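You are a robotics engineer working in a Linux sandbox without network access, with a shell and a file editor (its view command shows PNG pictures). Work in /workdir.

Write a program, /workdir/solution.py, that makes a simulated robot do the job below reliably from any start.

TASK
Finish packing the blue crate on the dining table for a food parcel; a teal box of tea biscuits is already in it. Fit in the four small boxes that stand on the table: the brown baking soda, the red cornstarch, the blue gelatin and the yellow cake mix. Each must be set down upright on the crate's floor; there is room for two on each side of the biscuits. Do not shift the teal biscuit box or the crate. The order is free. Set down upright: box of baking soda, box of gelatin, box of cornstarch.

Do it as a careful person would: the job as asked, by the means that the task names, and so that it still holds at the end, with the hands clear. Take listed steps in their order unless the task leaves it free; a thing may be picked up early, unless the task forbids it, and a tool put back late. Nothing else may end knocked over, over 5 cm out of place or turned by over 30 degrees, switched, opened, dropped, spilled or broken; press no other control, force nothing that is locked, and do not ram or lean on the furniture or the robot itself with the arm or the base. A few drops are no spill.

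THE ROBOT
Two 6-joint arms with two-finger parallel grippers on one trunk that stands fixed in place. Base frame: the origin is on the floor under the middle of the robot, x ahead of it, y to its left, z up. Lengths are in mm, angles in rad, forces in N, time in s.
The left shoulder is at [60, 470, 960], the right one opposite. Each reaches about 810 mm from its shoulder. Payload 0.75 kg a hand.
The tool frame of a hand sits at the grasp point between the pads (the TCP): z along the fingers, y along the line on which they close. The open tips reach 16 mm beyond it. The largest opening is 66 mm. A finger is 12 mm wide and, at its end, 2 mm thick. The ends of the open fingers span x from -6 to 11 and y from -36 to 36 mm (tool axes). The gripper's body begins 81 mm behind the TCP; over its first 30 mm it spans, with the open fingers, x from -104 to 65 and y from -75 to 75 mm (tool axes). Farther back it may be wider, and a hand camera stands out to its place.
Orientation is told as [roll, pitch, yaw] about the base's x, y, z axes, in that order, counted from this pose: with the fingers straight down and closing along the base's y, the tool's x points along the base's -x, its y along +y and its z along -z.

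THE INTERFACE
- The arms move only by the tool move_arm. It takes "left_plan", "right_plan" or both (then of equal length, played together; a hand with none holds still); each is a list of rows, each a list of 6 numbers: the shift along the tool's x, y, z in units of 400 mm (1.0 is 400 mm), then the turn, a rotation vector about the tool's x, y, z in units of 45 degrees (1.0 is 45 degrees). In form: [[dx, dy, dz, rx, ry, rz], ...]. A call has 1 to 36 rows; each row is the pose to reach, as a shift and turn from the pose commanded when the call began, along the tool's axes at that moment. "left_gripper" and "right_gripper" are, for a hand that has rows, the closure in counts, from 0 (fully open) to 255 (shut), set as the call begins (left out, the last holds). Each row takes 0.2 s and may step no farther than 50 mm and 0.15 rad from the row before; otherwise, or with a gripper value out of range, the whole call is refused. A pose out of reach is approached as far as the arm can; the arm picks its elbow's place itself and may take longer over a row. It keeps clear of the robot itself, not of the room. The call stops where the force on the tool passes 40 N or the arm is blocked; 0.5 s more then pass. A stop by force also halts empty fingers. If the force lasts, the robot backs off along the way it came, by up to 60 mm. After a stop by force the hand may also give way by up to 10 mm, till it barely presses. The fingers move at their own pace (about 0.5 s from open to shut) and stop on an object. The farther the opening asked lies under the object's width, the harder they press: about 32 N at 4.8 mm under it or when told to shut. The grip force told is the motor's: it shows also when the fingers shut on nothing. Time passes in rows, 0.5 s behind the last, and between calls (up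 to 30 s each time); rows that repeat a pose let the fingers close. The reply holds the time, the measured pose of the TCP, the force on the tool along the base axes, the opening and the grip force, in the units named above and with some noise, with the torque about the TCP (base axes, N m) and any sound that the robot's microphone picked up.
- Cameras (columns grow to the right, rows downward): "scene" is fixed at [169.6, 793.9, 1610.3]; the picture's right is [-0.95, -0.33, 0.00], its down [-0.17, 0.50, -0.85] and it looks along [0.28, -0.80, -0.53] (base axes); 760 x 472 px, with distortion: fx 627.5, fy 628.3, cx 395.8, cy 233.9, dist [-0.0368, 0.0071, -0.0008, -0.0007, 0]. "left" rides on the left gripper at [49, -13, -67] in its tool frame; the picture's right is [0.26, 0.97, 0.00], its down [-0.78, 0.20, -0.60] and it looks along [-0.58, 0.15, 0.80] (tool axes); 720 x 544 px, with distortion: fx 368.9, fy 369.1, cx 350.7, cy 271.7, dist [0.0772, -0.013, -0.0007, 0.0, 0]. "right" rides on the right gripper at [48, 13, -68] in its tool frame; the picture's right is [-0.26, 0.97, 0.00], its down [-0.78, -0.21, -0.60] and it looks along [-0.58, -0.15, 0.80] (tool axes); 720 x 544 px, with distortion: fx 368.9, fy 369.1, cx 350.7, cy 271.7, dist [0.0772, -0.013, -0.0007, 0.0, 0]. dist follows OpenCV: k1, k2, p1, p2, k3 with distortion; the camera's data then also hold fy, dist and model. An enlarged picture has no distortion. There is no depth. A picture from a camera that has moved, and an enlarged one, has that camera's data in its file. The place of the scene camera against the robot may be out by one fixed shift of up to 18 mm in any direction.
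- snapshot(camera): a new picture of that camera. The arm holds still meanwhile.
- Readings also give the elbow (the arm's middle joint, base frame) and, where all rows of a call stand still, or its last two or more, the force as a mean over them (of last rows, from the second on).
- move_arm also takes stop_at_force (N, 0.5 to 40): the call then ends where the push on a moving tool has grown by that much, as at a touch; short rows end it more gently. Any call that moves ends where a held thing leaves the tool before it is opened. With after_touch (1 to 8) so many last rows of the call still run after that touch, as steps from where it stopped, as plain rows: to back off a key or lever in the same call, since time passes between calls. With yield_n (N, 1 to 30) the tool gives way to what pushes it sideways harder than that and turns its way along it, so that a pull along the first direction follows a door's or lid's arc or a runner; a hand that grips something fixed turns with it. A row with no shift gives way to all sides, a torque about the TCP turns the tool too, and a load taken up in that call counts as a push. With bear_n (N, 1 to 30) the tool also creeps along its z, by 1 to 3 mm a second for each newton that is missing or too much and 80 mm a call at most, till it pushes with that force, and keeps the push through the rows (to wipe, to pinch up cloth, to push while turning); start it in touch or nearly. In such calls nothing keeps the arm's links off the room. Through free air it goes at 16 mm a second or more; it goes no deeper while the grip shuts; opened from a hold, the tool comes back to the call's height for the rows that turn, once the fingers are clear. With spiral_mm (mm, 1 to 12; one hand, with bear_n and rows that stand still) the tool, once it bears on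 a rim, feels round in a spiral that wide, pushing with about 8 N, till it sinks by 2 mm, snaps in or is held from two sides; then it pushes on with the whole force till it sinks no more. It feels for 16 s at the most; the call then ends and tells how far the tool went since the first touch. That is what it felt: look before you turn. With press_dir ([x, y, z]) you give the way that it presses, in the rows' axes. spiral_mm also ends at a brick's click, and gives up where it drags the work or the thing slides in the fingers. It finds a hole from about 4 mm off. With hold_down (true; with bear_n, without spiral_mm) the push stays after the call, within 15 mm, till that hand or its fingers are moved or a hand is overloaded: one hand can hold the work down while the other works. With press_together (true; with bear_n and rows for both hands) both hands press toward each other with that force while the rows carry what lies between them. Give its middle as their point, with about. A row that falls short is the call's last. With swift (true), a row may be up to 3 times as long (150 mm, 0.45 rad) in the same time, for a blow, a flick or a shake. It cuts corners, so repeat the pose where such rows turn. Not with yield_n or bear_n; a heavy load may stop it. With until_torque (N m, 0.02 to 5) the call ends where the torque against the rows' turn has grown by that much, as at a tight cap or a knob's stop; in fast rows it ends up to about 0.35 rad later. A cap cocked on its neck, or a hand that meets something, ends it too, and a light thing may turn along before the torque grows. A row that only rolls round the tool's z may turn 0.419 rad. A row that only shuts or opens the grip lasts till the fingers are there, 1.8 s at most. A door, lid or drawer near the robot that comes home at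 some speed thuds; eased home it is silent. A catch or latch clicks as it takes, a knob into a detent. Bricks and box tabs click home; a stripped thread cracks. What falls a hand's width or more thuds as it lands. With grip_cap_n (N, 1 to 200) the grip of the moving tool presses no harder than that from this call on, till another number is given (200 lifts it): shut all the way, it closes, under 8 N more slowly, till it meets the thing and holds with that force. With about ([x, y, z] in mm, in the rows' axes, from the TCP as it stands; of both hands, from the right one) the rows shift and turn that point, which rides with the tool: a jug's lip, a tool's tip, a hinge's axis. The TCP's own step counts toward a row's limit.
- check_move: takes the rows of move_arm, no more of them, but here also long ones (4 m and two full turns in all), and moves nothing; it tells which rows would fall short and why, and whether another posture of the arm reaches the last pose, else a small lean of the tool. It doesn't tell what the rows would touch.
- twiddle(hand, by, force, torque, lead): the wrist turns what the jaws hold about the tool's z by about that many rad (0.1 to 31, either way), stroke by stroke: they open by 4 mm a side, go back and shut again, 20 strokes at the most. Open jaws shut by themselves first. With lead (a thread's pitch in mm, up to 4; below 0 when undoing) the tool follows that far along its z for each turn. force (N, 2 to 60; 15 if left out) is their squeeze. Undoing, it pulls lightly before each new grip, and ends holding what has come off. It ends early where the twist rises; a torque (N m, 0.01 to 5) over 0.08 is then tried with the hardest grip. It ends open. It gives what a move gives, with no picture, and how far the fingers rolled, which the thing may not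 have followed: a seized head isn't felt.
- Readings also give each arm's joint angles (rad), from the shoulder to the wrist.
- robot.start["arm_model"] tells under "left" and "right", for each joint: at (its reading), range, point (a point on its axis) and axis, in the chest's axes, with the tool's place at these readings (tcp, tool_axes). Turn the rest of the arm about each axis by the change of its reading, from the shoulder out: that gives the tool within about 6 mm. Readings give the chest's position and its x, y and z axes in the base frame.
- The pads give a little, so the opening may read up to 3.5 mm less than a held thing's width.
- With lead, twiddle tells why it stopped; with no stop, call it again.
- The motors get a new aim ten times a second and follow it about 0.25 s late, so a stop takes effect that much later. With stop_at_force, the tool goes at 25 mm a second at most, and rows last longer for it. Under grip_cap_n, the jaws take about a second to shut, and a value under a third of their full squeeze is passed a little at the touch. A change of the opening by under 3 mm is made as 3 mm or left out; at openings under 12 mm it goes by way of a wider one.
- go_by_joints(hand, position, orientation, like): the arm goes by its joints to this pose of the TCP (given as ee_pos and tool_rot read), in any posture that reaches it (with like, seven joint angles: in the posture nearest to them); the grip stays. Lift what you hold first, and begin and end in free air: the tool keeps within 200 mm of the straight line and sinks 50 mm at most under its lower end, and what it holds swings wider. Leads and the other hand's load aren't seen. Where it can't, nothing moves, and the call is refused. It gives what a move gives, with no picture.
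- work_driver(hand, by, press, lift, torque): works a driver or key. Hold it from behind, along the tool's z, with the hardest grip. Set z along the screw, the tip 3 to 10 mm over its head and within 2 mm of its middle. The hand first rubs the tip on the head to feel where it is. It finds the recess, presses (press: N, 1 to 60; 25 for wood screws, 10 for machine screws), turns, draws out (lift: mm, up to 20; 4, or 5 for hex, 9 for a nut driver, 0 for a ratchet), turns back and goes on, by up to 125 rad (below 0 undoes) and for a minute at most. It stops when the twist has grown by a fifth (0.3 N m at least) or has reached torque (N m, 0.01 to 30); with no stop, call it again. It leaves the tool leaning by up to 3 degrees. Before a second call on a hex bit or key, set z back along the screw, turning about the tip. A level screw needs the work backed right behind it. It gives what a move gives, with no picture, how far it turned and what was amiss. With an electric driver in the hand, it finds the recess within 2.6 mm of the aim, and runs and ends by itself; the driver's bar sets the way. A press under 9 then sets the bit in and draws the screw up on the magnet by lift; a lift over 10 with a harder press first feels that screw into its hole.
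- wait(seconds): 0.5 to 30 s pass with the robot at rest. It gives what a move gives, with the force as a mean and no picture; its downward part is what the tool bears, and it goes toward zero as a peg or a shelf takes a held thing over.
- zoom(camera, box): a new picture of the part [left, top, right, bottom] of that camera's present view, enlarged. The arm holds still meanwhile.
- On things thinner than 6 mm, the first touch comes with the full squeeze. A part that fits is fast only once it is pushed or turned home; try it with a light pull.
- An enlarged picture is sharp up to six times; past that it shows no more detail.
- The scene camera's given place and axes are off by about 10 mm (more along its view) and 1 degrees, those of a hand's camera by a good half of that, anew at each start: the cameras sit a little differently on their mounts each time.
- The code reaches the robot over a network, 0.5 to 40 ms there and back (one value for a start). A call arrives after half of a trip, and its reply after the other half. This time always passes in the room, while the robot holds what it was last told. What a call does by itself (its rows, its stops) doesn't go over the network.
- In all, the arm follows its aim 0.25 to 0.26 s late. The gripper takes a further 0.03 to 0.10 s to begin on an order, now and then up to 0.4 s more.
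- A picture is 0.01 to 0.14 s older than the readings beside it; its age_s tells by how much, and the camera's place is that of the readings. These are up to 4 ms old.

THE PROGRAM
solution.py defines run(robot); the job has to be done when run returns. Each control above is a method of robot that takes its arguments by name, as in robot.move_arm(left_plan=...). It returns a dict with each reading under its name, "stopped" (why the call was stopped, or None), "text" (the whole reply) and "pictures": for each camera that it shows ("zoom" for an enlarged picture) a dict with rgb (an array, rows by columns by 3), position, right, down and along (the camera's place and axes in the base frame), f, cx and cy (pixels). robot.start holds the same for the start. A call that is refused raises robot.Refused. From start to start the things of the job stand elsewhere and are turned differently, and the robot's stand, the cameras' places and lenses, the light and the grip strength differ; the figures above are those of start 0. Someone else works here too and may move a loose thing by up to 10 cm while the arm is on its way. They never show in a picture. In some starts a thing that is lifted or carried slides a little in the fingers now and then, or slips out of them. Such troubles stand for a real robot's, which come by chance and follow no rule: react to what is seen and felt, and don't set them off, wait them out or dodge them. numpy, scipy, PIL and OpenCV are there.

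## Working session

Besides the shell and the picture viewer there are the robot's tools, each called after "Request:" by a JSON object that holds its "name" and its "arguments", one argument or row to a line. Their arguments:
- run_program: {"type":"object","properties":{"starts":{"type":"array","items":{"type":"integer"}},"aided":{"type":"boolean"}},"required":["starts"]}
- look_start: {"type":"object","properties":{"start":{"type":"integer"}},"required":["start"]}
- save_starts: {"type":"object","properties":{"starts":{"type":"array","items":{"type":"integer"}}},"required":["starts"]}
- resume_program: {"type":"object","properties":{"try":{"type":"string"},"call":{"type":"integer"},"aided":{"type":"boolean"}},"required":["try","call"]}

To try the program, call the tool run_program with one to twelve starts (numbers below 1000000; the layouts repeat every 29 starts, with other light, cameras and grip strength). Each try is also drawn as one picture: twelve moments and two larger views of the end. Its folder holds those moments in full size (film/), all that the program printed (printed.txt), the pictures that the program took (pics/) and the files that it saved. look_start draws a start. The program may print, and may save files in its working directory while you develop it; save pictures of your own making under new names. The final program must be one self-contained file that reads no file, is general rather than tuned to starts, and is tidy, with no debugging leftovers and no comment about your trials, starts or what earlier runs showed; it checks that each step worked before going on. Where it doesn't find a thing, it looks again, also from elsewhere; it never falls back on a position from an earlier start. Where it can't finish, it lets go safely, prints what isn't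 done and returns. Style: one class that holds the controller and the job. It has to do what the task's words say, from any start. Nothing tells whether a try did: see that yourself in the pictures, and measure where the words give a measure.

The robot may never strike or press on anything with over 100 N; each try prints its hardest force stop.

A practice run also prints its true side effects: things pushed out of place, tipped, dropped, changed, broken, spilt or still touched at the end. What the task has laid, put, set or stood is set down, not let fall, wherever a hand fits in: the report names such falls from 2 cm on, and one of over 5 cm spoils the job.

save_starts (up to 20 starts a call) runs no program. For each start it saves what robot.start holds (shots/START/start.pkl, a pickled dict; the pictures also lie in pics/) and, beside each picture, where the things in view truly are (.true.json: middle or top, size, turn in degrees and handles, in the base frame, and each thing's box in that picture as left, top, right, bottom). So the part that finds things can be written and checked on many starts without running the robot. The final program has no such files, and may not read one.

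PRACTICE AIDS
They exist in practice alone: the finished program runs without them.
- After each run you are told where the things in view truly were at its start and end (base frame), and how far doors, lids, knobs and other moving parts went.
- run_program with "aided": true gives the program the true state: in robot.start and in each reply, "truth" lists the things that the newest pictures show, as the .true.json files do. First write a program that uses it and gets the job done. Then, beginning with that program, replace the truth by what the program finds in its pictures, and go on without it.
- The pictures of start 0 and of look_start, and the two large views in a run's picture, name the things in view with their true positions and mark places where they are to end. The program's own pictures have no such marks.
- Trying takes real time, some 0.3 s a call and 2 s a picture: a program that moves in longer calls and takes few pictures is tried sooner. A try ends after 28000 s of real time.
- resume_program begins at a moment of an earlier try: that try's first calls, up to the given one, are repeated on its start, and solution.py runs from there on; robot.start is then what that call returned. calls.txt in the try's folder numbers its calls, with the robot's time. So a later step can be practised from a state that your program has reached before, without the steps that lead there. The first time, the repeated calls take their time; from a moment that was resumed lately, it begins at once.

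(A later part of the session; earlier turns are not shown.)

View /workdir/pics/a.png

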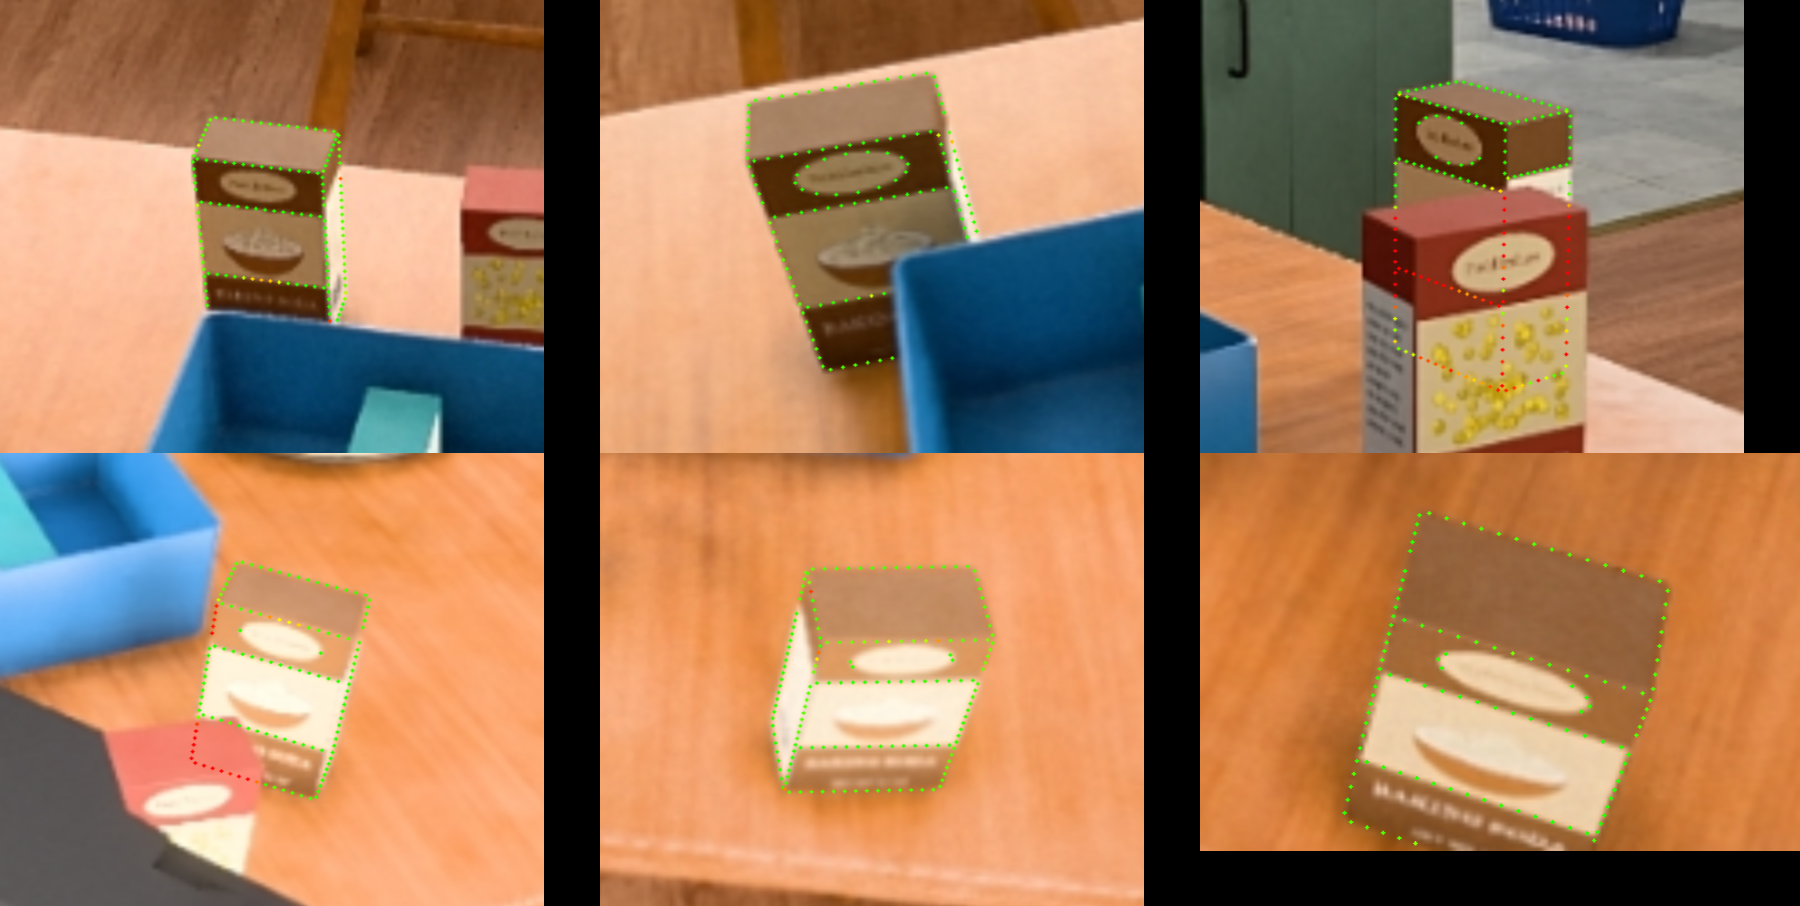

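```bash
cd /workdir; ls; ls src dev runs; wc -l src/*.py; cat src/a_head.py
```

```text
dev
layouts.txt
pics
runs
shots
solution.py
src
start0
dev:
cal.pkl
cal1.py
cal2.pkl
cal2.py
cols.pkl
exp_joint.py
faces.pkl
fing.py
fing2.py
fitbb.py
head.py
kin.py
lib.py
mont.py
rect.py
scenecams.pkl
stats.py
t1.py
t2.py
t3.py
t_det.py
util.py
vis.py

runs:
003_start3
004_start8
005_start11
005_start13
005_start2
005_start8
006_start8

src:
a_head.py
b_vision.py
c_arm.py
e_filter.py
  109 src/a_head.py
  326 src/b_vision.py
   92 src/c_arm.py
  216 src/e_filter.py
  743 total
"""Pack four small boxes upright into the blue crate, two on each side of the biscuits.

The arm's readings and the cameras' given places are too rough for the few millimetres of room in the crate.  So the
edges of the crate, the boxes and the fingers are fitted in every picture, and one Kalman filter keeps the places of
the things together with the errors of the arms and cameras.  All moves are planned and corrected in that estimate.

Lengths are in mm, angles in rad, poses are 4 x 4 matrices in the base frame.
"""
import itertools
from types import SimpleNamespace as Record

import cv2
import numpy as np
from scipy.spatial.transform import Rotation

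DEG = np.pi / 180
EX, EY, EZ = np.eye(3)
HANDS = ("left", "right")

# The things: half sizes, and the colours of their print.
BOX = np.array([42.5, 22.5, 70.0])
CRATE = np.array([130.0, 100.0, 50.0])
BISCUITS = np.array([22.5, 75.0, 35.0])
WALL = 4.0
TABLE_HEIGHT = 755.0
BOXES = {"baking soda": "brown", "cornstarch": "red", "gelatin": "navy", "cake mix": "yellow"}

# Hue and its tolerance in degrees, then the ranges of saturation and value.
COLOURS = {
    "brown": (26, 6, 0.22, 1.0, 0.15, 0.92),
    "red": (8, 8, 0.30, 1.0, 0.20, 1.0),
    "yellow": (37, 6, 0.38, 1.0, 0.40, 1.0),
    "navy": (204, 14, 0.10, 0.75, 0.05, 0.72),
    "pale": (42, 22, 0.0, 0.50, 0.42, 1.0),
    "teal": (181, 9, 0.35, 1.0, 0.25, 1.0),
    "blue": (207, 8, 0.42, 1.0, 0.15, 1.0),
    "dark": (0, 180, 0.0, 1.0, 0.0, 0.40),
    "any": (0, 180, 0.0, 1.0, 0.0, 1.0),
}
COLOUR_NAMES = list(COLOURS)
COLOUR_TABLE = np.array(list(COLOURS.values()), np.float32)
PALE, ANY = COLOUR_NAMES.index("pale"), COLOUR_NAMES.index("any")


# ---------------------------------------------------------------------------------------------------------------------
# Poses


def turn(axis, angle):
    """Rotation matrices about the x, y or z axis (0, 1, 2), for one angle or an array of them."""
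    angle = np.asarray(angle, float)
    i, j = (axis + 1) % 3, (axis + 2) % 3
    out = np.zeros(angle.shape + (3, 3))
    out[..., axis, axis] = 1
    out[..., i, i] = out[..., j, j] = np.cos(angle)
    out[..., j, i] = np.sin(angle)
    out[..., i, j] = -np.sin(angle)
    return out


def pose(rotation=np.eye(3), position=(0, 0, 0)):
    rotation, position = np.asarray(rotation, float), np.asarray(position, float)
    out = np.zeros(np.broadcast_shapes(rotation.shape[:-2], position.shape[:-1]) + (4, 4))
    out[..., :3, :3], out[..., :3, 3], out[..., 3, 3] = rotation, position, 1
    return out


def inverse(p):
    back = np.swapaxes(p[..., :3, :3], -1, -2)
    return pose(back, -(back @ p[..., :3, 3:])[..., 0])


def shifted(p, shift):
    return pose(p[..., :3, :3], p[..., :3, 3] + shift)


def step_pose(step):
    """The pose of a shift and a rotation vector."""
    return pose(Rotation.from_rotvec(step[..., 3:]).as_matrix(), step[..., :3])


def pose_step(p):
    return np.concatenate([p[..., :3, 3], Rotation.from_matrix(p[..., :3, :3]).as_rotvec()], -1)


def carry(p, points):
    """Points (n x 3) of a frame, in the frame that its pose or poses are given in."""
    return points @ np.swapaxes(p[..., :3, :3], -1, -2) + p[..., None, :3, 3]


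def unit(v):
    return v / (np.linalg.norm(v, axis=-1, keepdims=True) + 1e-9)


def wrap(angle, period=2 * np.pi):
    return (angle + period / 2) % period - period / 2


def yaw_of(p):
    return np.arctan2(p[..., 1, 0], p[..., 0, 0])


def tilt_of(p):
    return np.arccos(np.clip(p[..., 2, 2], -1, 1))


def corners(half):
    return np.array(list(itertools.product((-1, 1), repeat=3))) * half
```

```bash
cd /workdir; cat src/b_vision.py
```

```text
# ---------------------------------------------------------------------------------------------------------------------
# Edge models and their fit to pictures


def edge_samples(start, end, side_a, side_b, radius=0.0, spacing=6.0):
    """Points along an edge.  A side is (normal of its face, direction from the edge into it, colour, extent)."""
    start, end = np.array(start, float), np.array(end, float)
    count = max(2, round(np.linalg.norm(end - start) / spacing))
    sides = [np.r_[n, d, COLOUR_NAMES.index(colour), extent] for n, d, colour, extent in (side_a, side_b)]
    return [np.r_[start + (end - start) * (k + 0.5) / count, unit(end - start), radius, sides[0], sides[1]]
            for k in range(count)]


def edge_model(samples):
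    rows = np.array(samples)
    sides = rows[:, 7:].reshape(-1, 2, 8)
    return Record(point=rows[:, :3], along=rows[:, 3:6], radius=rows[:, 6], normal=sides[..., :3],
                  inward=sides[..., 3:6], colour=sides[..., 6].astype(int), extent=sides[..., 7])


def box_model(colour):
    """A small box: coloured top and bands, an oval and a pale panel on the faces, a pale panel on the narrow sides."""
    x, y, z = BOX
    band, foot, side_band = z - 35.0, z - 95.2, z - 28.0
    out = []
    for s in (-1, 1):
        face, side = s * EY, s * EX
        out += edge_samples((-x, s * y, z), (x, s * y, z), (EZ, -face, colour, 45), (face, -EZ, colour, 20))
        out += edge_samples((s * x, -y, z), (s * x, y, z), (EZ, -side, colour, 85), (side, -EZ, colour, 28))
        out += edge_samples((-x, s * y, -z), (x, s * y, -z), (-EZ, -face, colour, 45), (face, EZ, colour, 40))
        out += edge_samples((s * x, -y, -z), (s * x, y, -z), (-EZ, -side, colour, 85), (side, EZ, "pale", 15))
        for level, up in ((band, EZ), (foot, -EZ)):
            out += edge_samples((-x, s * y, level), (x, s * y, level), (face, up, colour, 12), (face, -up, "pale", 15))
        out += edge_samples((s * x, -y, side_band), (s * x, y, side_band),
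                            (side, EZ, colour, 28), (side, -EZ, "pale", 15), spacing=4.5)
        for t in (-1, 1):
            for high, low, on_face, on_side in ((z, side_band, colour, colour), (band, foot, "pale", "pale"),
                                                (foot, -z, colour, "pale")):
                out += edge_samples((t * x, s * y, high), (t * x, s * y, low),
                                    (face, -t * EX, on_face, 85), (t * EX, -face, on_side, 45))
        for a in np.arange(16) * np.pi / 8:
            outward = unit(np.array([np.cos(a) / 25.5, 0, np.sin(a) / 11.9]))
            point = np.array([25.5 * np.cos(a), s * y, z - 16.8 + 11.9 * np.sin(a)])
            along = np.cross(EY, outward) * 0.01
            out += edge_samples(point - along, point + along, (face, outward, colour, 7), (face, -outward, "pale", 9))[:1]
    return edge_model(out)


def crate_model():
    """The rounded rim, the rounded upright corners and the foot of the walls."""
    x, y, z = CRATE
    r, bend = WALL / 2, 10.0
    out = []
    for s in (-1, 1):
        for normal, across, along, length in ((s * EX, x, EY, y), (s * EY, y, EX, x)):
            run = along * (length - bend)
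            rim, foot = normal * (across - r) + EZ * (z - r), normal * across - EZ * z
            out += edge_samples(rim - run, rim + run, (normal, -EZ, "blue", 100), (-normal, -EZ, "blue", 100), r, 8)
            out += edge_samples(foot - run, foot + run, (normal, EZ, "blue", 100), (-EZ, -normal, "blue", 100), 0, 10)
        for t in (-1, 1):
            axis = np.array([s * (x - bend), t * (y - bend), 0])
            out += edge_samples(axis - EZ * (z - 5), axis + EZ * (z - 5),
                                (s * EX, -t * EY, "blue", 200), (t * EY, -s * EX, "blue", 200), bend, 8)
    return edge_model(out)


def biscuit_model():
    """The top and the upper part of the upright edges; the pale labels begin just under the top."""
    x, y, z = BISCUITS
    out = []
    for s in (-1, 1):
        out += edge_samples((s * x, -y, z), (s * x, y, z), (EZ, -s * EX, "teal", 45), (s * EX, -EZ, "any", 4))
        out += edge_samples((-x, s * y, z), (x, s * y, z), (EZ, -s * EY, "teal", 150), (s * EY, -EZ, "any", 70))
        for t in (-1, 1):
            out += edge_samples((s * x, t * y, z), (s * x, t * y, 0),
                                (s * EX, -t * EY, "teal", 9), (t * EY, -s * EX, "any", 45))
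    return edge_model(out)


FINGER_OUTLINE = np.array([(8.0, 0.2, 16.3), (7.9, 3.1, 16), (21.6, 30.3, -50), (-20, 30, -75), (-32, 8.5, -70),
                           (-1.7, 0.1, 16.3)])


def finger_model(width):
    """The outline of both fingers in the tool's frame."""
    out, slant = [], np.array([0.6, 0.0, -0.8])
    for s in (-1, 1):
        for start, end, normal, inward, spacing in (((8.1, 3.6, 14.8), (16.2, 19.6, -24), EX, -EX, 2.5),
                                                    ((7.0, 0.2, 16.3), (-0.7, 0.1, 16.3), slant, s * EY, 1.5),
                                                    ((-2.1, 0.2, 15.1), (-16, 4, -24), slant, s * EY, 2.5)):
            start, end = (np.array([start, end]) + EY * width / 2) * (1, s, 1)
            out += edge_samples(start, end, (normal, inward, "dark", 20), (-normal, inward, "dark", 20), 0, spacing)
    return edge_model(out)


def hsv_of(rgb):
    flat = np.ascontiguousarray(rgb, np.float32).reshape(-1, 1, 3) / 255
    return cv2.cvtColor(flat, cv2.COLOR_RGB2HSV).reshape(rgb.shape)


def colour_match(hsv, colour):
    """From 0 to 1: how well each pixel agrees with a colour (its index, or an array of them)."""
    hue, tolerance, s_low, s_high, v_low, v_high = np.moveaxis(COLOUR_TABLE[colour], -1, 0)
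    h, s, v = np.moveaxis(hsv, -1, 0)
    off_hue = np.maximum(np.abs(wrap(h - hue, 360)) - tolerance, 0) / (2 + 0.12 / (s * v + 0.01) ** 2)
    off_s = np.maximum(np.maximum(s_low - s, s - s_high), 0) / 0.08
    off_v = np.maximum(np.maximum(v_low - v, v - v_high), 0) / 0.10
    return 1 / (1 + off_hue ** 2 + off_s ** 2 + off_v ** 2)


def contrast(a, b):
    """The step between two colours, relative to their brightness; a change of tint counts more than one of light."""
    d = a - b
    light, red, blue = d.mean(-1), d[..., 0] - d[..., 1], (d[..., 0] + d[..., 1]) / 2 - d[..., 2]
    return np.sqrt(light ** 2 + 1.5 * red ** 2 + blue ** 2) / (60 + (a + b).mean(-1) / 2)


def make_view(picture):
    """A picture without its distortion, with the camera's given pose."""
    f, cx, cy = (float(picture[key]) for key in ("f", "cx", "cy"))
    image = np.ascontiguousarray(picture["rgb"], np.float32)
    height, width = image.shape[:2]
    usable = np.zeros((height, width), np.uint8)
    usable[3:-3, 3:-3] = 1
    if picture.get("dist") is not None:
        given = np.array([[f, 0, cx], [0, picture.get("fy", f), cy], [0, 0, 1]])
        plain = np.array([[f, 0, cx], [0, f, cy], [0, 0, 1]])
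        maps = cv2.initUndistortRectifyMap(given, np.array(picture["dist"], float), None, plain, (width, height),
                                           cv2.CV_32FC1)
        image, usable = cv2.remap(image, *maps, cv2.INTER_LINEAR), cv2.remap(usable, *maps, cv2.INTER_NEAREST)
    axes = Rotation.from_matrix(np.array([picture["right"], picture["down"], picture["along"]], float).T).as_matrix()
    return Record(image=image, usable=usable, f=f, centre=np.array([cx, cy]), given=pose(axes, picture["position"]),
                  maps=None)


def project(view, points):
    return points[..., :2] * (view.f / np.maximum(points[..., 2:], 1.0)) + view.centre


def pixel_at(image, pixels):
    """Nearest pixels; those outside the picture take its border."""
    column = np.clip(pixels[..., 0] + 0.5, 0, image.shape[1] - 1).astype(np.intp)
    row = np.clip(pixels[..., 1] + 0.5, 0, image.shape[0] - 1).astype(np.intp)
    return image[row, column]


def behind_blocks(eye, points, blocks):
    """Which points are hidden from the eye by any of the blocks, each a (pose, half size)."""
    hidden = np.zeros(points.shape[:-1], bool)
    for place, half in blocks:
        start = (eye - place[:3, 3]) @ place[:3, :3]
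        ray = (points - eye) @ place[:3, :3] + 1e-9
        one, two = (-half - start) / ray, (half - start) / ray
        enter, leave = np.minimum(one, two).max(-1), np.maximum(one, two).min(-1)
        hidden |= (enter < leave) & (leave > 0) & (enter < 1)
    return hidden


def behind_balls(eye, points, balls):
    """Which points are hidden from the eye by any of the balls, each a row of centre and radius."""
    ray, centre = unit(points - eye), balls[:, :3] - eye
    along = ray @ centre.T
    near = (centre ** 2).sum(-1) - along ** 2 < balls[:, 3] ** 2
    return (near & (along > 0) & (along < np.linalg.norm(points - eye, axis=-1)[:, None])).any(-1)


def visible_edges(view, model, relative, hidden):
    """The model's samples as the camera should see them with the body at this pose in the camera's frame."""
    rotation, eye = relative[:3, :3], inverse(relative)[:3, 3]
    ray = unit(model.point - eye)
    facing = -(model.normal * ray[:, None]).sum(-1) > 0
    first = np.where(facing[:, 0], 0, 1)
    index = np.arange(len(first))
    across = unit(np.cross(ray, model.along))
    across *= -np.sign((across * model.inward[index, first]).sum(-1, keepdims=True))
    point = model.point + across * model.radius[:, None]
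    seen = carry(relative, point)
    scale = view.f / np.maximum(seen[:, 2], 1.0)
    pixel = project(view, seen)
    along = project(view, seen + model.along @ rotation.T) - pixel
    normal = unit(along[:, ::-1] * (1, -1))
    normal *= np.sign((normal * (project(view, seen + across @ rotation.T) - pixel)).sum(-1, keepdims=True))
    width = np.abs((model.inward * across[:, None]).sum(-1)) * model.extent * scale[:, None]
    both = facing.all(-1)
    keep = facing.any(-1) & (seen[:, 2] > 15) & ~(both & (model.radius > 0)) & ~(both & (width.min(-1) < 3.0))
    keep &= (pixel_at(view.usable, pixel) > 0) & (np.linalg.norm(along, axis=-1) > 0.25 * scale)
    keep[keep] = ~hidden(point[keep], eye)
    inner = np.where(width[index, first] > 4.0, model.colour[index, first], ANY)
    outer = np.where(both & (width[:, 1] > 4.0), model.colour[:, 1], ANY)
    pull = np.c_[normal, -(normal * (pixel - view.centre)).sum(-1) / view.f] * scale[:, None] @ rotation
    jacobian = np.c_[pull, np.cross(point, pull)]
    return Record(pixel=pixel[keep], normal=normal[keep], inner=inner[keep], outer=outer[keep], outline=~both[keep],
                  jacobian=jacobian[keep], scale=scale[keep])


def edge_candidates(view, edges, reach, count=6):
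    """For each sample, the offsets along its normal of the likeliest steps in the picture, and their weights."""
    offsets = np.arange(-reach - 4, reach + 5)
    along = edges.normal[:, ::-1] * (1, -1)
    line = edges.pixel[:, None] + offsets[:, None] * edges.normal[:, None]
    profile = sum(cv2.remap(view.image, (line + k * along[:, None]).astype(np.float32), None, cv2.INTER_LINEAR,
                            borderMode=cv2.BORDER_REPLICATE) for k in (-2, -1, 0, 1, 2)) / 5
    step = contrast(profile[:, 2:], profile[:, :-2])
    before, middle, after = step[:, 2:-4], step[:, 3:-3], step[:, 4:-2]
    inside, outside = (profile[:, 1:-7] + profile[:, 2:-6]) / 2, (profile[:, 6:-2] + profile[:, 7:-1]) / 2
    inner, outer = edges.inner[:, None], edges.outer[:, None]
    hsv_outside = hsv_of(outside)
    weight = middle ** 2 / (middle ** 2 + 0.08 ** 2)
    weight *= colour_match(hsv_of(inside), inner) * colour_match(hsv_outside, outer)
    weight *= 1 - 0.5 * colour_match(hsv_outside, inner) * (edges.outline[:, None] & (inner != ANY))
    paler = ((outer == PALE) * 1 - (inner == PALE)) * ((inner != ANY) & (outer != ANY))
    weight *= np.where(paler * (outside.min(-1) - inside.min(-1)) < 0, 0.1, 1.0)
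    weight *= (middle >= before) & (middle > after) & (middle > 0.035) & (pixel_at(view.usable, line[:, 4:-4]) > 0)
    place = offsets[4:-4] + 0.5 * (before - after) / np.minimum(before + after - 2 * middle, -1e-6)
    best = np.argsort(-weight, axis=1)[:, :count]
    place, weight = np.take_along_axis(place, best, 1), np.take_along_axis(weight, best, 1)
    return np.where(weight > 0, place, 0.0), weight


def align_edges(edges, place, weight, offset, spread, starts, blur):
    """The step of the body's pose that best lays its edges on the candidates, by annealing from several starts.

    The pose is offset from its prediction already, and spread is the covariance of that prediction.
    """
    jacobian, information = edges.jacobian, np.linalg.inv(spread)
    sharp = np.hypot(0.9, 0.35 * edges.scale)
    share = 1 / (3.0 * sharp ** 2)
    steps = starts.copy()
    for level in np.r_[np.geomspace(blur, 1.0, 8 if blur > 2 else 2), 1.0, 1.0]:
        width = sharp * level
        miss = place - (steps @ jacobian.T)[..., None]
        fit = weight * np.exp(-0.5 * (miss / width[:, None]) ** 2)
        total = fit.sum(-1)
        trust = total / (total + 0.08)
        pull = (fit * miss).sum(-1) / (total + 1e-9)
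        gain = trust * share / level
        normal = (jacobian.T * gain[:, None]) @ jacobian
        slope = (gain * pull) @ jacobian
        cost = (((steps + offset) @ information) * (steps + offset)).sum(-1) / 2 - np.log1p(total / 0.08).sum(-1) / 3
        moved = np.linalg.solve(normal + information, (slope - (steps + offset) @ information)[..., None])[..., 0]
        steps += moved
    k = np.argmin(cost)
    return Record(step=steps[k], normal=normal[k], slope=slope[k] - normal[k] @ moved[k], support=trust[k].mean(),
                  evidence=-cost[k], count=len(place))


def fit_body(view, model, predicted, spread, hidden, rng):
    """Fit a body in one picture.  Gives its pose in the camera's frame and the fit's normal equations, or None."""
    relative, result = predicted, None
    for stage in range(4):
        edges = visible_edges(view, model, relative, hidden)
        if len(edges.pixel) < 10:
            return None
        doubt = np.percentile(np.sqrt(((edges.jacobian @ spread) * edges.jacobian).sum(-1)), 80)
        margin = 3 + np.median(edges.scale)
        if stage == 0:
            reach, blur = min(3.5 * doubt + margin, 110), np.clip(0.4 * doubt, 1.5, 9)
            starts = rng.multivariate_normal(np.zeros(6), spread * 1.7, int(np.clip(5 * doubt, 6, 60)))
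            starts[0] = 0
        else:
            reach, blur = margin + (min(doubt, 12) if stage == 1 else 0), 3.0 if stage == 1 and doubt > 3 else 1.3
            starts = np.zeros((1, 6))
        place, weight = edge_candidates(view, edges, int(reach) + 1)
        result = align_edges(edges, place, weight, pose_step(inverse(predicted) @ relative), spread, starts, blur)
        relative = relative @ step_pose(result.step)
        if stage and np.abs(edges.jacobian @ result.step).max() < 0.5:
            break
    result.relative = relative
    return result



def blank_out(mask, view, points):
    """Clear the part of a mask that these points in the camera's frame cover."""
    if points[:, 2].min() > 5:
        outline = cv2.convexHull(np.round(project(view, points)).astype(np.int32))
        cv2.fillConvexPoly(mask, outline, 0)
        cv2.polylines(mask, [outline], True, 0, 5)


def pair_scores(view, camera, unexplained, models, attitude, spots, depth):
    """How well pairs of pixels across a body's edges agree with it, for each of its colourings and at each spot."""
    if view.maps is None:
        view.smooth = cv2.GaussianBlur(view.image, (0, 0), 1.0)
        hsv = hsv_of(view.smooth)
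        view.maps = np.stack([colour_match(hsv, k) * view.usable for k in range(len(COLOURS))], -1)
    model, some = models[0], slice(3, None, 7)
    point, normal, inward = (part[some] @ attitude.T for part in (model.point, model.normal, model.inward))
    colour = np.array([each.colour[some] for each in models])
    printed = (normal[:, 0] * normal[:, 1]).sum(-1) > 0.9
    across = unit(inward[:, 0] + inward[:, 1] * ~printed[:, None]) * np.minimum(depth, model.extent[some].min(-1))[:, None]
    facing = np.einsum("nk,pik->npi", camera[:3, 3] - spots, normal) > (normal * point[:, None]).sum(-1)
    spot, pair = np.nonzero(np.where(printed, facing[..., 0], facing[..., 0] != facing[..., 1]))
    middle = carry(inverse(camera), spots)[spot]
    flat = []
    for probe in (point + across, point - across):
        pixel = project(view, middle + (probe @ camera[:3, :3])[pair])
        height, width = view.usable.shape
        flat.append(np.clip(pixel[:, 1], 0, height - 1).astype(int) * width + np.clip(pixel[:, 0], 0, width - 1).astype(int))
    step = contrast(*(view.smooth.reshape(-1, 3)[index] for index in flat)) ** 2
    step = step / (step + 0.15 ** 2) * (middle[:, 2] > 60) * unexplained.ravel()[flat[0]]
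    inside, outside = (index * len(COLOURS) for index in flat)
    maps, side, printed = view.maps.ravel(), 1 - facing[spot, pair, 0], printed[pair]
    scores = []
    for colours in colour:
        inner = colours[pair, side]
        beyond = np.where(printed, maps[outside + colours[pair, 1]], (1 - 0.6 * maps[outside + inner]) * maps[outside + ANY])
        scores.append(np.bincount(spot, step * maps[inside + inner] * beyond, len(spots)))
    return np.array(scores)


def best_poses(scores, attitudes, spots, count, apart):
    """The poses at the highest peaks of scores over attitudes and spots."""
    height, found = scores.max(0), []
    while len(found) < count and height.max() > 0:
        k = np.argmax(height)
        found.append(pose(attitudes[np.argmax(scores[:, k])], spots[k]))
        height[np.linalg.norm(spots - spots[k], axis=-1) < apart] = 0
    return found


def grid(middle, reach, spacing):
    """Points around a middle, at its height."""
    x, y = np.meshgrid(*(np.arange(-r, r + 1.0, spacing) for r in reach))
    return middle + np.c_[x.ravel(), y.ravel(), np.zeros(x.size)]
```

```bash
cd /workdir; cat src/c_arm.py; cat src/e_filter.py
```

```text
# ---------------------------------------------------------------------------------------------------------------------
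# The arms

SHOULDER = {"left": np.array([60.0, 470.0, 960.0]), "right": np.array([60.0, -470.0, 960.0])}
JOINT_SIGN = {"left": np.array([-1, 1, 1, -1, 1, -1]), "right": np.ones(6)}
JOINT_LOW = np.array([-3.054, -1.815, 0.035, -3.054, -1.833, -3.054])
JOINT_HIGH = np.array([3.054, 1.222, 3.107, 3.054, 2.199, 3.054])
UPPER_ARM, FOREARM, HAND = np.array([60.0, 0.0, 300.0]), 300.0, 199.7
DOWN = np.diag([-1.0, 1.0, -1.0])
OPEN = 66.0
PADS = np.array([3.0, 0.0, 12.0])

# Balls (centre in the tool's frame, radius) that cover a finger, counted from its pad, and the gripper's body.
FINGER_BALLS = np.array([(0, 1.5, 13.5, 3), (6, 1.5, 13.5, 3), (-2, 5, 4, 4), (6, 5, 4, 4), (-5, 8, -8, 6),
                         (7, 8, -8, 6), (-9, 12, -24, 8), (9, 12, -24, 8)]
                        + [(x, 17, z, 11) for x in (-17, 0, 17) for z in (-42, -60)], float)
BODY_BALLS = np.array([(x, y, -86, 19) for x in (-12, 12) for y in (-57, -28, 0, 28, 57)]
                      + [(54, y, -82, 13) for y in (-13, 13)] + [(35, 0, -95, 18), (-84, 0, -119, 33), (-50, 0, -115, 28)]
                      + [(0, 0, z, 40) for z in (-128, -164, -200)], float)


def tool_axes(heading, lean):
    """Fingers that close level and lean from straight down toward a heading."""
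    return turn(2, heading) @ turn(1, -np.asarray(lean)) @ DOWN


def arm_chain(hand, joints):
    """The elbow, the wrist and the tool's pose at these joint angles."""
    q = np.moveaxis(joints, -1, 0)
    upper = turn(2, q[0]) @ turn(1, q[1])
    lower = upper @ turn(1, q[2])
    elbow = SHOULDER[hand] + upper @ UPPER_ARM
    wrist = elbow + lower[..., 2] * FOREARM
    axes = lower @ turn(2, q[3]) @ turn(1, q[4]) @ turn(2, q[5])
    return elbow, wrist, pose(axes, wrist + axes[..., 2] * HAND)


def tool_at(hand, joints):
    return arm_chain(hand, joints)[2]


def joints_for(hand, tool):
    """The joint angles for tool poses, for both ways to bend the wrist, and the stretch from shoulder to wrist."""
    wrist = tool[..., :3, 3] - HAND * tool[..., :3, 2] - SHOULDER[hand]
    stretch = np.linalg.norm(wrist, axis=-1)
    upper, crank = np.linalg.norm(UPPER_ARM), np.arctan2(UPPER_ARM[0], UPPER_ARM[2])
    at_shoulder = np.arccos(np.clip((upper ** 2 + stretch ** 2 - FOREARM ** 2) / (2 * upper * stretch), -1, 1))
    at_elbow = np.arccos(np.clip((stretch ** 2 - upper ** 2 - FOREARM ** 2) / (2 * upper * FOREARM), -1, 1))
    waist = np.arctan2(wrist[..., 1], wrist[..., 0])
    lift, bend = np.arccos(wrist[..., 2] / stretch) - at_shoulder - crank, at_elbow + crank
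    rest = np.swapaxes(turn(2, waist) @ turn(1, lift + bend), -1, -2) @ tool[..., :3, :3]
    ways = [np.stack([waist, lift, bend, np.arctan2(s * rest[..., 1, 2], s * rest[..., 0, 2]),
                      s * np.arccos(np.clip(rest[..., 2, 2], -1, 1)),
                      np.arctan2(s * rest[..., 2, 1], -s * rest[..., 2, 0])], -1) for s in (1, -1)]
    return np.stack(ways, -2), stretch


def joints_along(hand, tools, joints):
    """The joint angles that follow a row of tool poses without a jump, beginning near these."""
    path = []
    for ways in joints_for(hand, tools)[0]:
        steps = wrap(ways - joints)
        joints = joints + steps[np.argmin(np.abs(steps).sum(-1))]
        path.append(joints)


def joint_room(joints):
    return np.minimum(joints - JOINT_LOW, JOINT_HIGH - joints).min(-1)


def hand_balls(width):
    finger = FINGER_BALLS + (0, width / 2, 0, 0)
    return np.concatenate([finger, finger * (1, -1, 1, 1), BODY_BALLS])


def arm_balls(hand, joints, width):
    """The centres and radii of balls that cover the gripper (first) and the arm."""
    elbow, wrist, tool = arm_chain(hand, joints)
    own, shares = hand_balls(width), np.linspace(0, 1, 7)[:-1, None]
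    links = [end[..., None, :] * (1 - shares) + start[..., None, :] * shares
             for start, end in ((wrist, elbow), (SHOULDER[hand], elbow))]
    return np.concatenate([carry(tool, own[:, :3]), *links], -2), np.r_[own[:, 3], np.full(2 * len(shares), 42.0)]


def block_distance(points, place, half):
    """Signed distances of points from a block."""
    beyond = np.abs((points - place[:3, 3]) @ place[:3, :3]) - half
    return np.linalg.norm(np.maximum(beyond, 0), axis=-1) + np.minimum(beyond.max(-1), 0)
LAG_BIAS = np.array([0, -0.5, 0, 0, -0.1, 0]) * DEG


# ---------------------------------------------------------------------------------------------------------------------
# The controller and the job

# The filter's state: six numbers for each of these.
PARTS = ["scene", "table", "crate", "biscuits", *BOXES] + [hand + part for hand in HANDS for part in (" joints", " mount")]
PART = {name: slice(6 * k, 6 * k + 6) for k, name in enumerate(PARTS)}
MODELS = {"crate": crate_model(), "biscuits": biscuit_model(), **{name: box_model(c) for name, c in BOXES.items()}}


def doubt(x, y, z, roll, pitch, yaw, pivot=(0, 0, 0)):
    """The covariance of a pose from its spreads in mm and degrees; it turns about the pivot."""
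    lever = np.eye(6)
    lever[:3, 3:] = np.cross(np.eye(3), pivot)
    return lever @ np.diag(np.array([x, y, z, roll * DEG, pitch * DEG, yaw * DEG]) ** 2) @ lever.T


def resting(shift, yaw):
    return doubt(shift, shift, 0.3, 0.1, 0.1, yaw)


def solid_blocks(name, place):
    if name != "crate":
        return [(place, BISCUITS if name == "biscuits" else BOX)]
    walls = [(axis * s * (CRATE - WALL / 2), CRATE * (1 - axis) + axis * WALL / 2) for axis in (EX, EY) for s in (-1, 1)]
    return [(place @ pose(position=middle), half) for middle, half in walls]


class Packer:
    """Keeps the estimate of the scene, drives the arms and packs the crate."""

    def __init__(self, robot):
        self.robot = robot
        self.rng = np.random.default_rng(0)
        self.state, self.cov = np.zeros(6 * len(PARTS)), np.zeros((6 * len(PARTS),) * 2)
        self.anchor, self.holder = {}, {}
        self.arms = {hand: Record(bias=LAG_BIAS.copy(), way=np.zeros(6)) for hand in HANDS}
        self.read(robot.start)
        self.reset("scene", doubt(14, 14, 24, 1.1, 1.1, 1.1))
        self.reset("table", doubt(0, 0, 3, 0, 0, 0))
        self.scene = make_view(robot.start["pictures"]["scene"])
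        for hand, arm in self.arms.items():
            arm.command = arm.tool
            arm.mount = inverse(arm.tool) @ make_view(robot.start["pictures"][hand]).given
            self.reset(hand + " mount", doubt(3.5, 3.5, 7, 0.45, 0.45, 0.45))
            self.reset(hand + " joints", np.diag((np.array([1.1, 0.7, 0.8, 2.5, 1.4, 2.5]) * DEG) ** 2))

    def read(self, reply):
        for hand, arm in self.arms.items():
            arm.joints = np.delete(reply[hand + "_joint angles"], 2) * JOINT_SIGN[hand]
            arm.tool = pose(Rotation.from_euler("xyz", reply[hand + "_tool_rot"]).as_matrix() @ DOWN, reply[hand + "_ee_pos"])
            arm.width, arm.force = reply[hand + "_width"], np.array(reply[hand + "_wrist_force"])

    # ----- The estimate

    def reset(self, name, covariance, anchor=None):
        """Begin anew with one part of the state."""
        part = PART[name]
        self.state[part], self.cov[part], self.cov[:, part] = 0, 0, 0
        self.cov[part, part] = covariance
        if anchor is not None:
            self.anchor[name] = anchor

    def loosen(self, name, covariance):
        self.cov[PART[name], PART[name]] += covariance

    def true_joints(self, hand):
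        return self.arms[hand].joints + self.state[PART[hand + " joints"]]

    def true_tool(self, hand, state=None, reading=None):
        state, reading = self.state if state is None else state, reading or self.arms[hand]
        error = inverse(tool_at(hand, reading.joints)) @ tool_at(hand, reading.joints + state[..., PART[hand + " joints"]])
        return reading.tool @ error

    def camera(self, view, state=None):
        state = self.state if state is None else state
        if view.camera == "scene":
            return view.given @ step_pose(state[..., PART["scene"]])
        mount = self.arms[view.camera].mount @ step_pose(state[..., PART[view.camera + " mount"]])
        return self.true_tool(view.camera, state, view.readings[view.camera]) @ mount

    def where(self, name, state=None, view=None):
        """The pose of a thing, or of a hand's fingers; in a view, as the arms stood when it was taken."""
        state = self.state if state is None else state
        hand = name if name in HANDS else self.holder.get(name)
        tool = hand and self.true_tool(hand, state, view and view.readings[hand])
        if name in HANDS:
            return tool
        anchor, step = self.anchor[name], step_pose(state[..., PART[name]])
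        place = pose(step[..., :3, :3] @ anchor[:3, :3], anchor[:3, 3] + step[..., :3, 3])
        return tool @ place if hand else shifted(place, state[..., PART["table"]][..., :3])

    def blocks(self, without=()):
        return [block for name in self.anchor if name not in without for block in solid_blocks(name, self.where(name))]

    # ----- Seeing

    def view_of(self, camera, picture):
        view = make_view(picture)
        view.camera, view.balls = camera, []
        view.readings = {hand: Record(joints=arm.joints, tool=arm.tool, width=arm.width) for hand, arm in self.arms.items()}
        for hand, arm in self.arms.items():
            centres, radii = arm_balls(hand, self.true_joints(hand), arm.width)
            if hand == camera:
                view.readings[hand].tool = view.given @ inverse(arm.mount)
            else:
                view.balls += list(np.c_[centres, radii])
        if camera in HANDS:
            if self.arms[camera].width > 60:
                self.follow(camera, [view], least=0.85)
            for s in (-1, 1):
                finger = (FINGER_OUTLINE + EY * self.arms[camera].width / 2) * (1, s, 1)
                blank_out(view.usable, view, carry(inverse(self.camera(view)) @ self.where(camera, view=view), finger))
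        return view

    def measure(self, view, name, search=None):
        """Fit a thing or the fingers in a view, as far around as the estimate's doubt or else the search's."""
        states = self.state + np.vstack([np.zeros(len(self.state)), 1e-4 * np.eye(len(self.state))])
        relative = inverse(self.camera(view, states)) @ self.where(name, states, view)
        predicted, jacobian = relative[0], pose_step(inverse(relative[0]) @ relative[1:]).T / 1e-4
        eye = inverse(predicted)[:3, 3]
        noise = doubt(0.6, 0.6, 0.6, 0.1, 0.1, 0.1, eye) + doubt(0.5, 0.5, 0.5, 0.3, 0.3, 0.3)
        spread = jacobian @ self.cov @ jacobian.T + noise
        if search is not None:
            spread = np.linalg.inv(np.linalg.inv(spread) + np.linalg.inv(search))
        if name in HANDS:
            model, blocks, balls = finger_model(view.readings[name].width), [], np.zeros((0, 4))
        else:
            model, back = MODELS[name], inverse(self.where(name, view=view))
            blocks = [(back @ place, half - 0.5) for place, half in self.blocks([name])]
            if name == "crate":
                blocks += [(shifted(place, -2.5 * EZ), np.where(half > WALL, half - (9, 9, 2.5), 0.5))
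                           for place, half in solid_blocks(name, np.eye(4))]
            balls = np.array(view.balls)
            balls[:, :3] = carry(back, balls[:, :3])

        def hidden(points, seen_from):
            return behind_blocks(seen_from, points, blocks) | behind_balls(eye, points + eye - seen_from, balls)

        fit = fit_body(view, model, predicted, spread, hidden, self.rng)
        if fit:
            fit.jacobian, fit.noise, fit.miss = jacobian, noise, pose_step(inverse(predicted) @ fit.relative)
        return fit

    def absorb(self, fit):
        soften = np.linalg.inv(np.eye(6) + fit.normal @ fit.noise)
        normal, pull = soften @ fit.normal, soften @ (fit.normal @ fit.miss + fit.slope)
        link = self.cov @ fit.jacobian.T
        gain = link @ np.linalg.inv(np.eye(6) + normal @ fit.jacobian @ link)
        self.state = self.state + gain @ pull
        self.cov = self.cov - gain @ normal @ link.T
        self.cov = (self.cov + self.cov.T) / 2

    def follow(self, name, views, search=None, least=0.55):
        """Fit a thing in each view and take in the good fits.  Tells how many edge samples were due, and found."""
        due = found = 0
        for view in views:
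            fit = self.measure(view, name, search)
            if fit:
                due, found = due + fit.count, found + fit.count * fit.support
                if fit.support > least:
                    self.absorb(fit)
        return Record(due=due, found=found, share=found / max(due, 1), merit=found - 0.4 * due)

    def best_guess(self, name, guesses, views, prior, search=None):
        """Try each guess of a thing's pose.  Gives the result and the estimate for the best; nothing is taken in."""
        before, results = (self.state, self.cov, self.anchor), []
        for guess in guesses:
            self.state, self.cov, self.anchor = (part.copy() for part in before)
            self.reset(name, prior, guess)
            result = self.follow(name, views, search)
            result.estimate, result.guess = (self.state, self.cov, self.anchor), guess
            results.append(result)
        self.state, self.cov, self.anchor = before
        return max(results, key=lambda result: result.merit, default=None)

    def scores(self, names, view, attitudes, spots, depth):
        """Scores by thing, attitude and spot in one view, outside the boxes that are known."""
        camera, unexplained = self.camera(view), view.usable.copy()
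        for name in set(BOXES) & set(self.anchor):
            blank_out(unexplained, view, carry(inverse(camera) @ self.where(name, view=view), corners(BOX)))
        models = [MODELS[name] for name in names]
        return np.stack([pair_scores(view, camera, unexplained, models, each, spots, depth) for each in attitudes], 1)

    def find_crate(self, views):
        """Search each view by itself, as the cameras aren't yet in line with each other."""
        spots = grid(np.array([550, 0, TABLE_HEIGHT + CRATE[2]]), (260, 500), 16)
        attitudes, results = turn(2, np.arange(-90, 90, 15) * DEG), []
        for view in views:
            scores = self.scores(["crate"], view, attitudes, spots, 16)[0]
            results.append(self.best_guess("crate", best_poses(scores, attitudes, spots, 4, 30), [view], resting(80, 20),
                                           doubt(14, 14, 14, 2, 2, 6)))
        best = max(filter(None, results), key=lambda result: result.merit, default=None)
        if best and best.share > 0.6 and best.found > 60:
            self.state, self.cov, self.anchor = best.estimate
            middle = shifted(self.where("crate"), EZ * (WALL + BISCUITS[2] - CRATE[2]))
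            self.reset("biscuits", resting(8, 3), middle)
        return "crate" in self.anchor

    def find_boxes(self, names, views, spots, attitudes):
        """Search for boxes at these spots, and take in one after the other, the plainest first."""
        names = list(names)
        while names:
            free = spots
            for block in self.blocks():
                free = free[block_distance(free, *block) > 14]
            scores = sum(self.scores(names, view, attitudes, free, 8) for view in views)
            results = {name: self.best_guess(name, best_poses(score, attitudes, free, 4, 24), views, resting(7, 8))
                       for name, score in zip(names, scores)}
            good = [name for name, result in results.items() if result and result.share > 0.62 and result.found > 45]
            if not good:
                break
            name = max(good, key=lambda key: results[key].found * (results[key].share - 0.6))
            self.state, self.cov, self.anchor = results[name].estimate
            names.remove(name)
```

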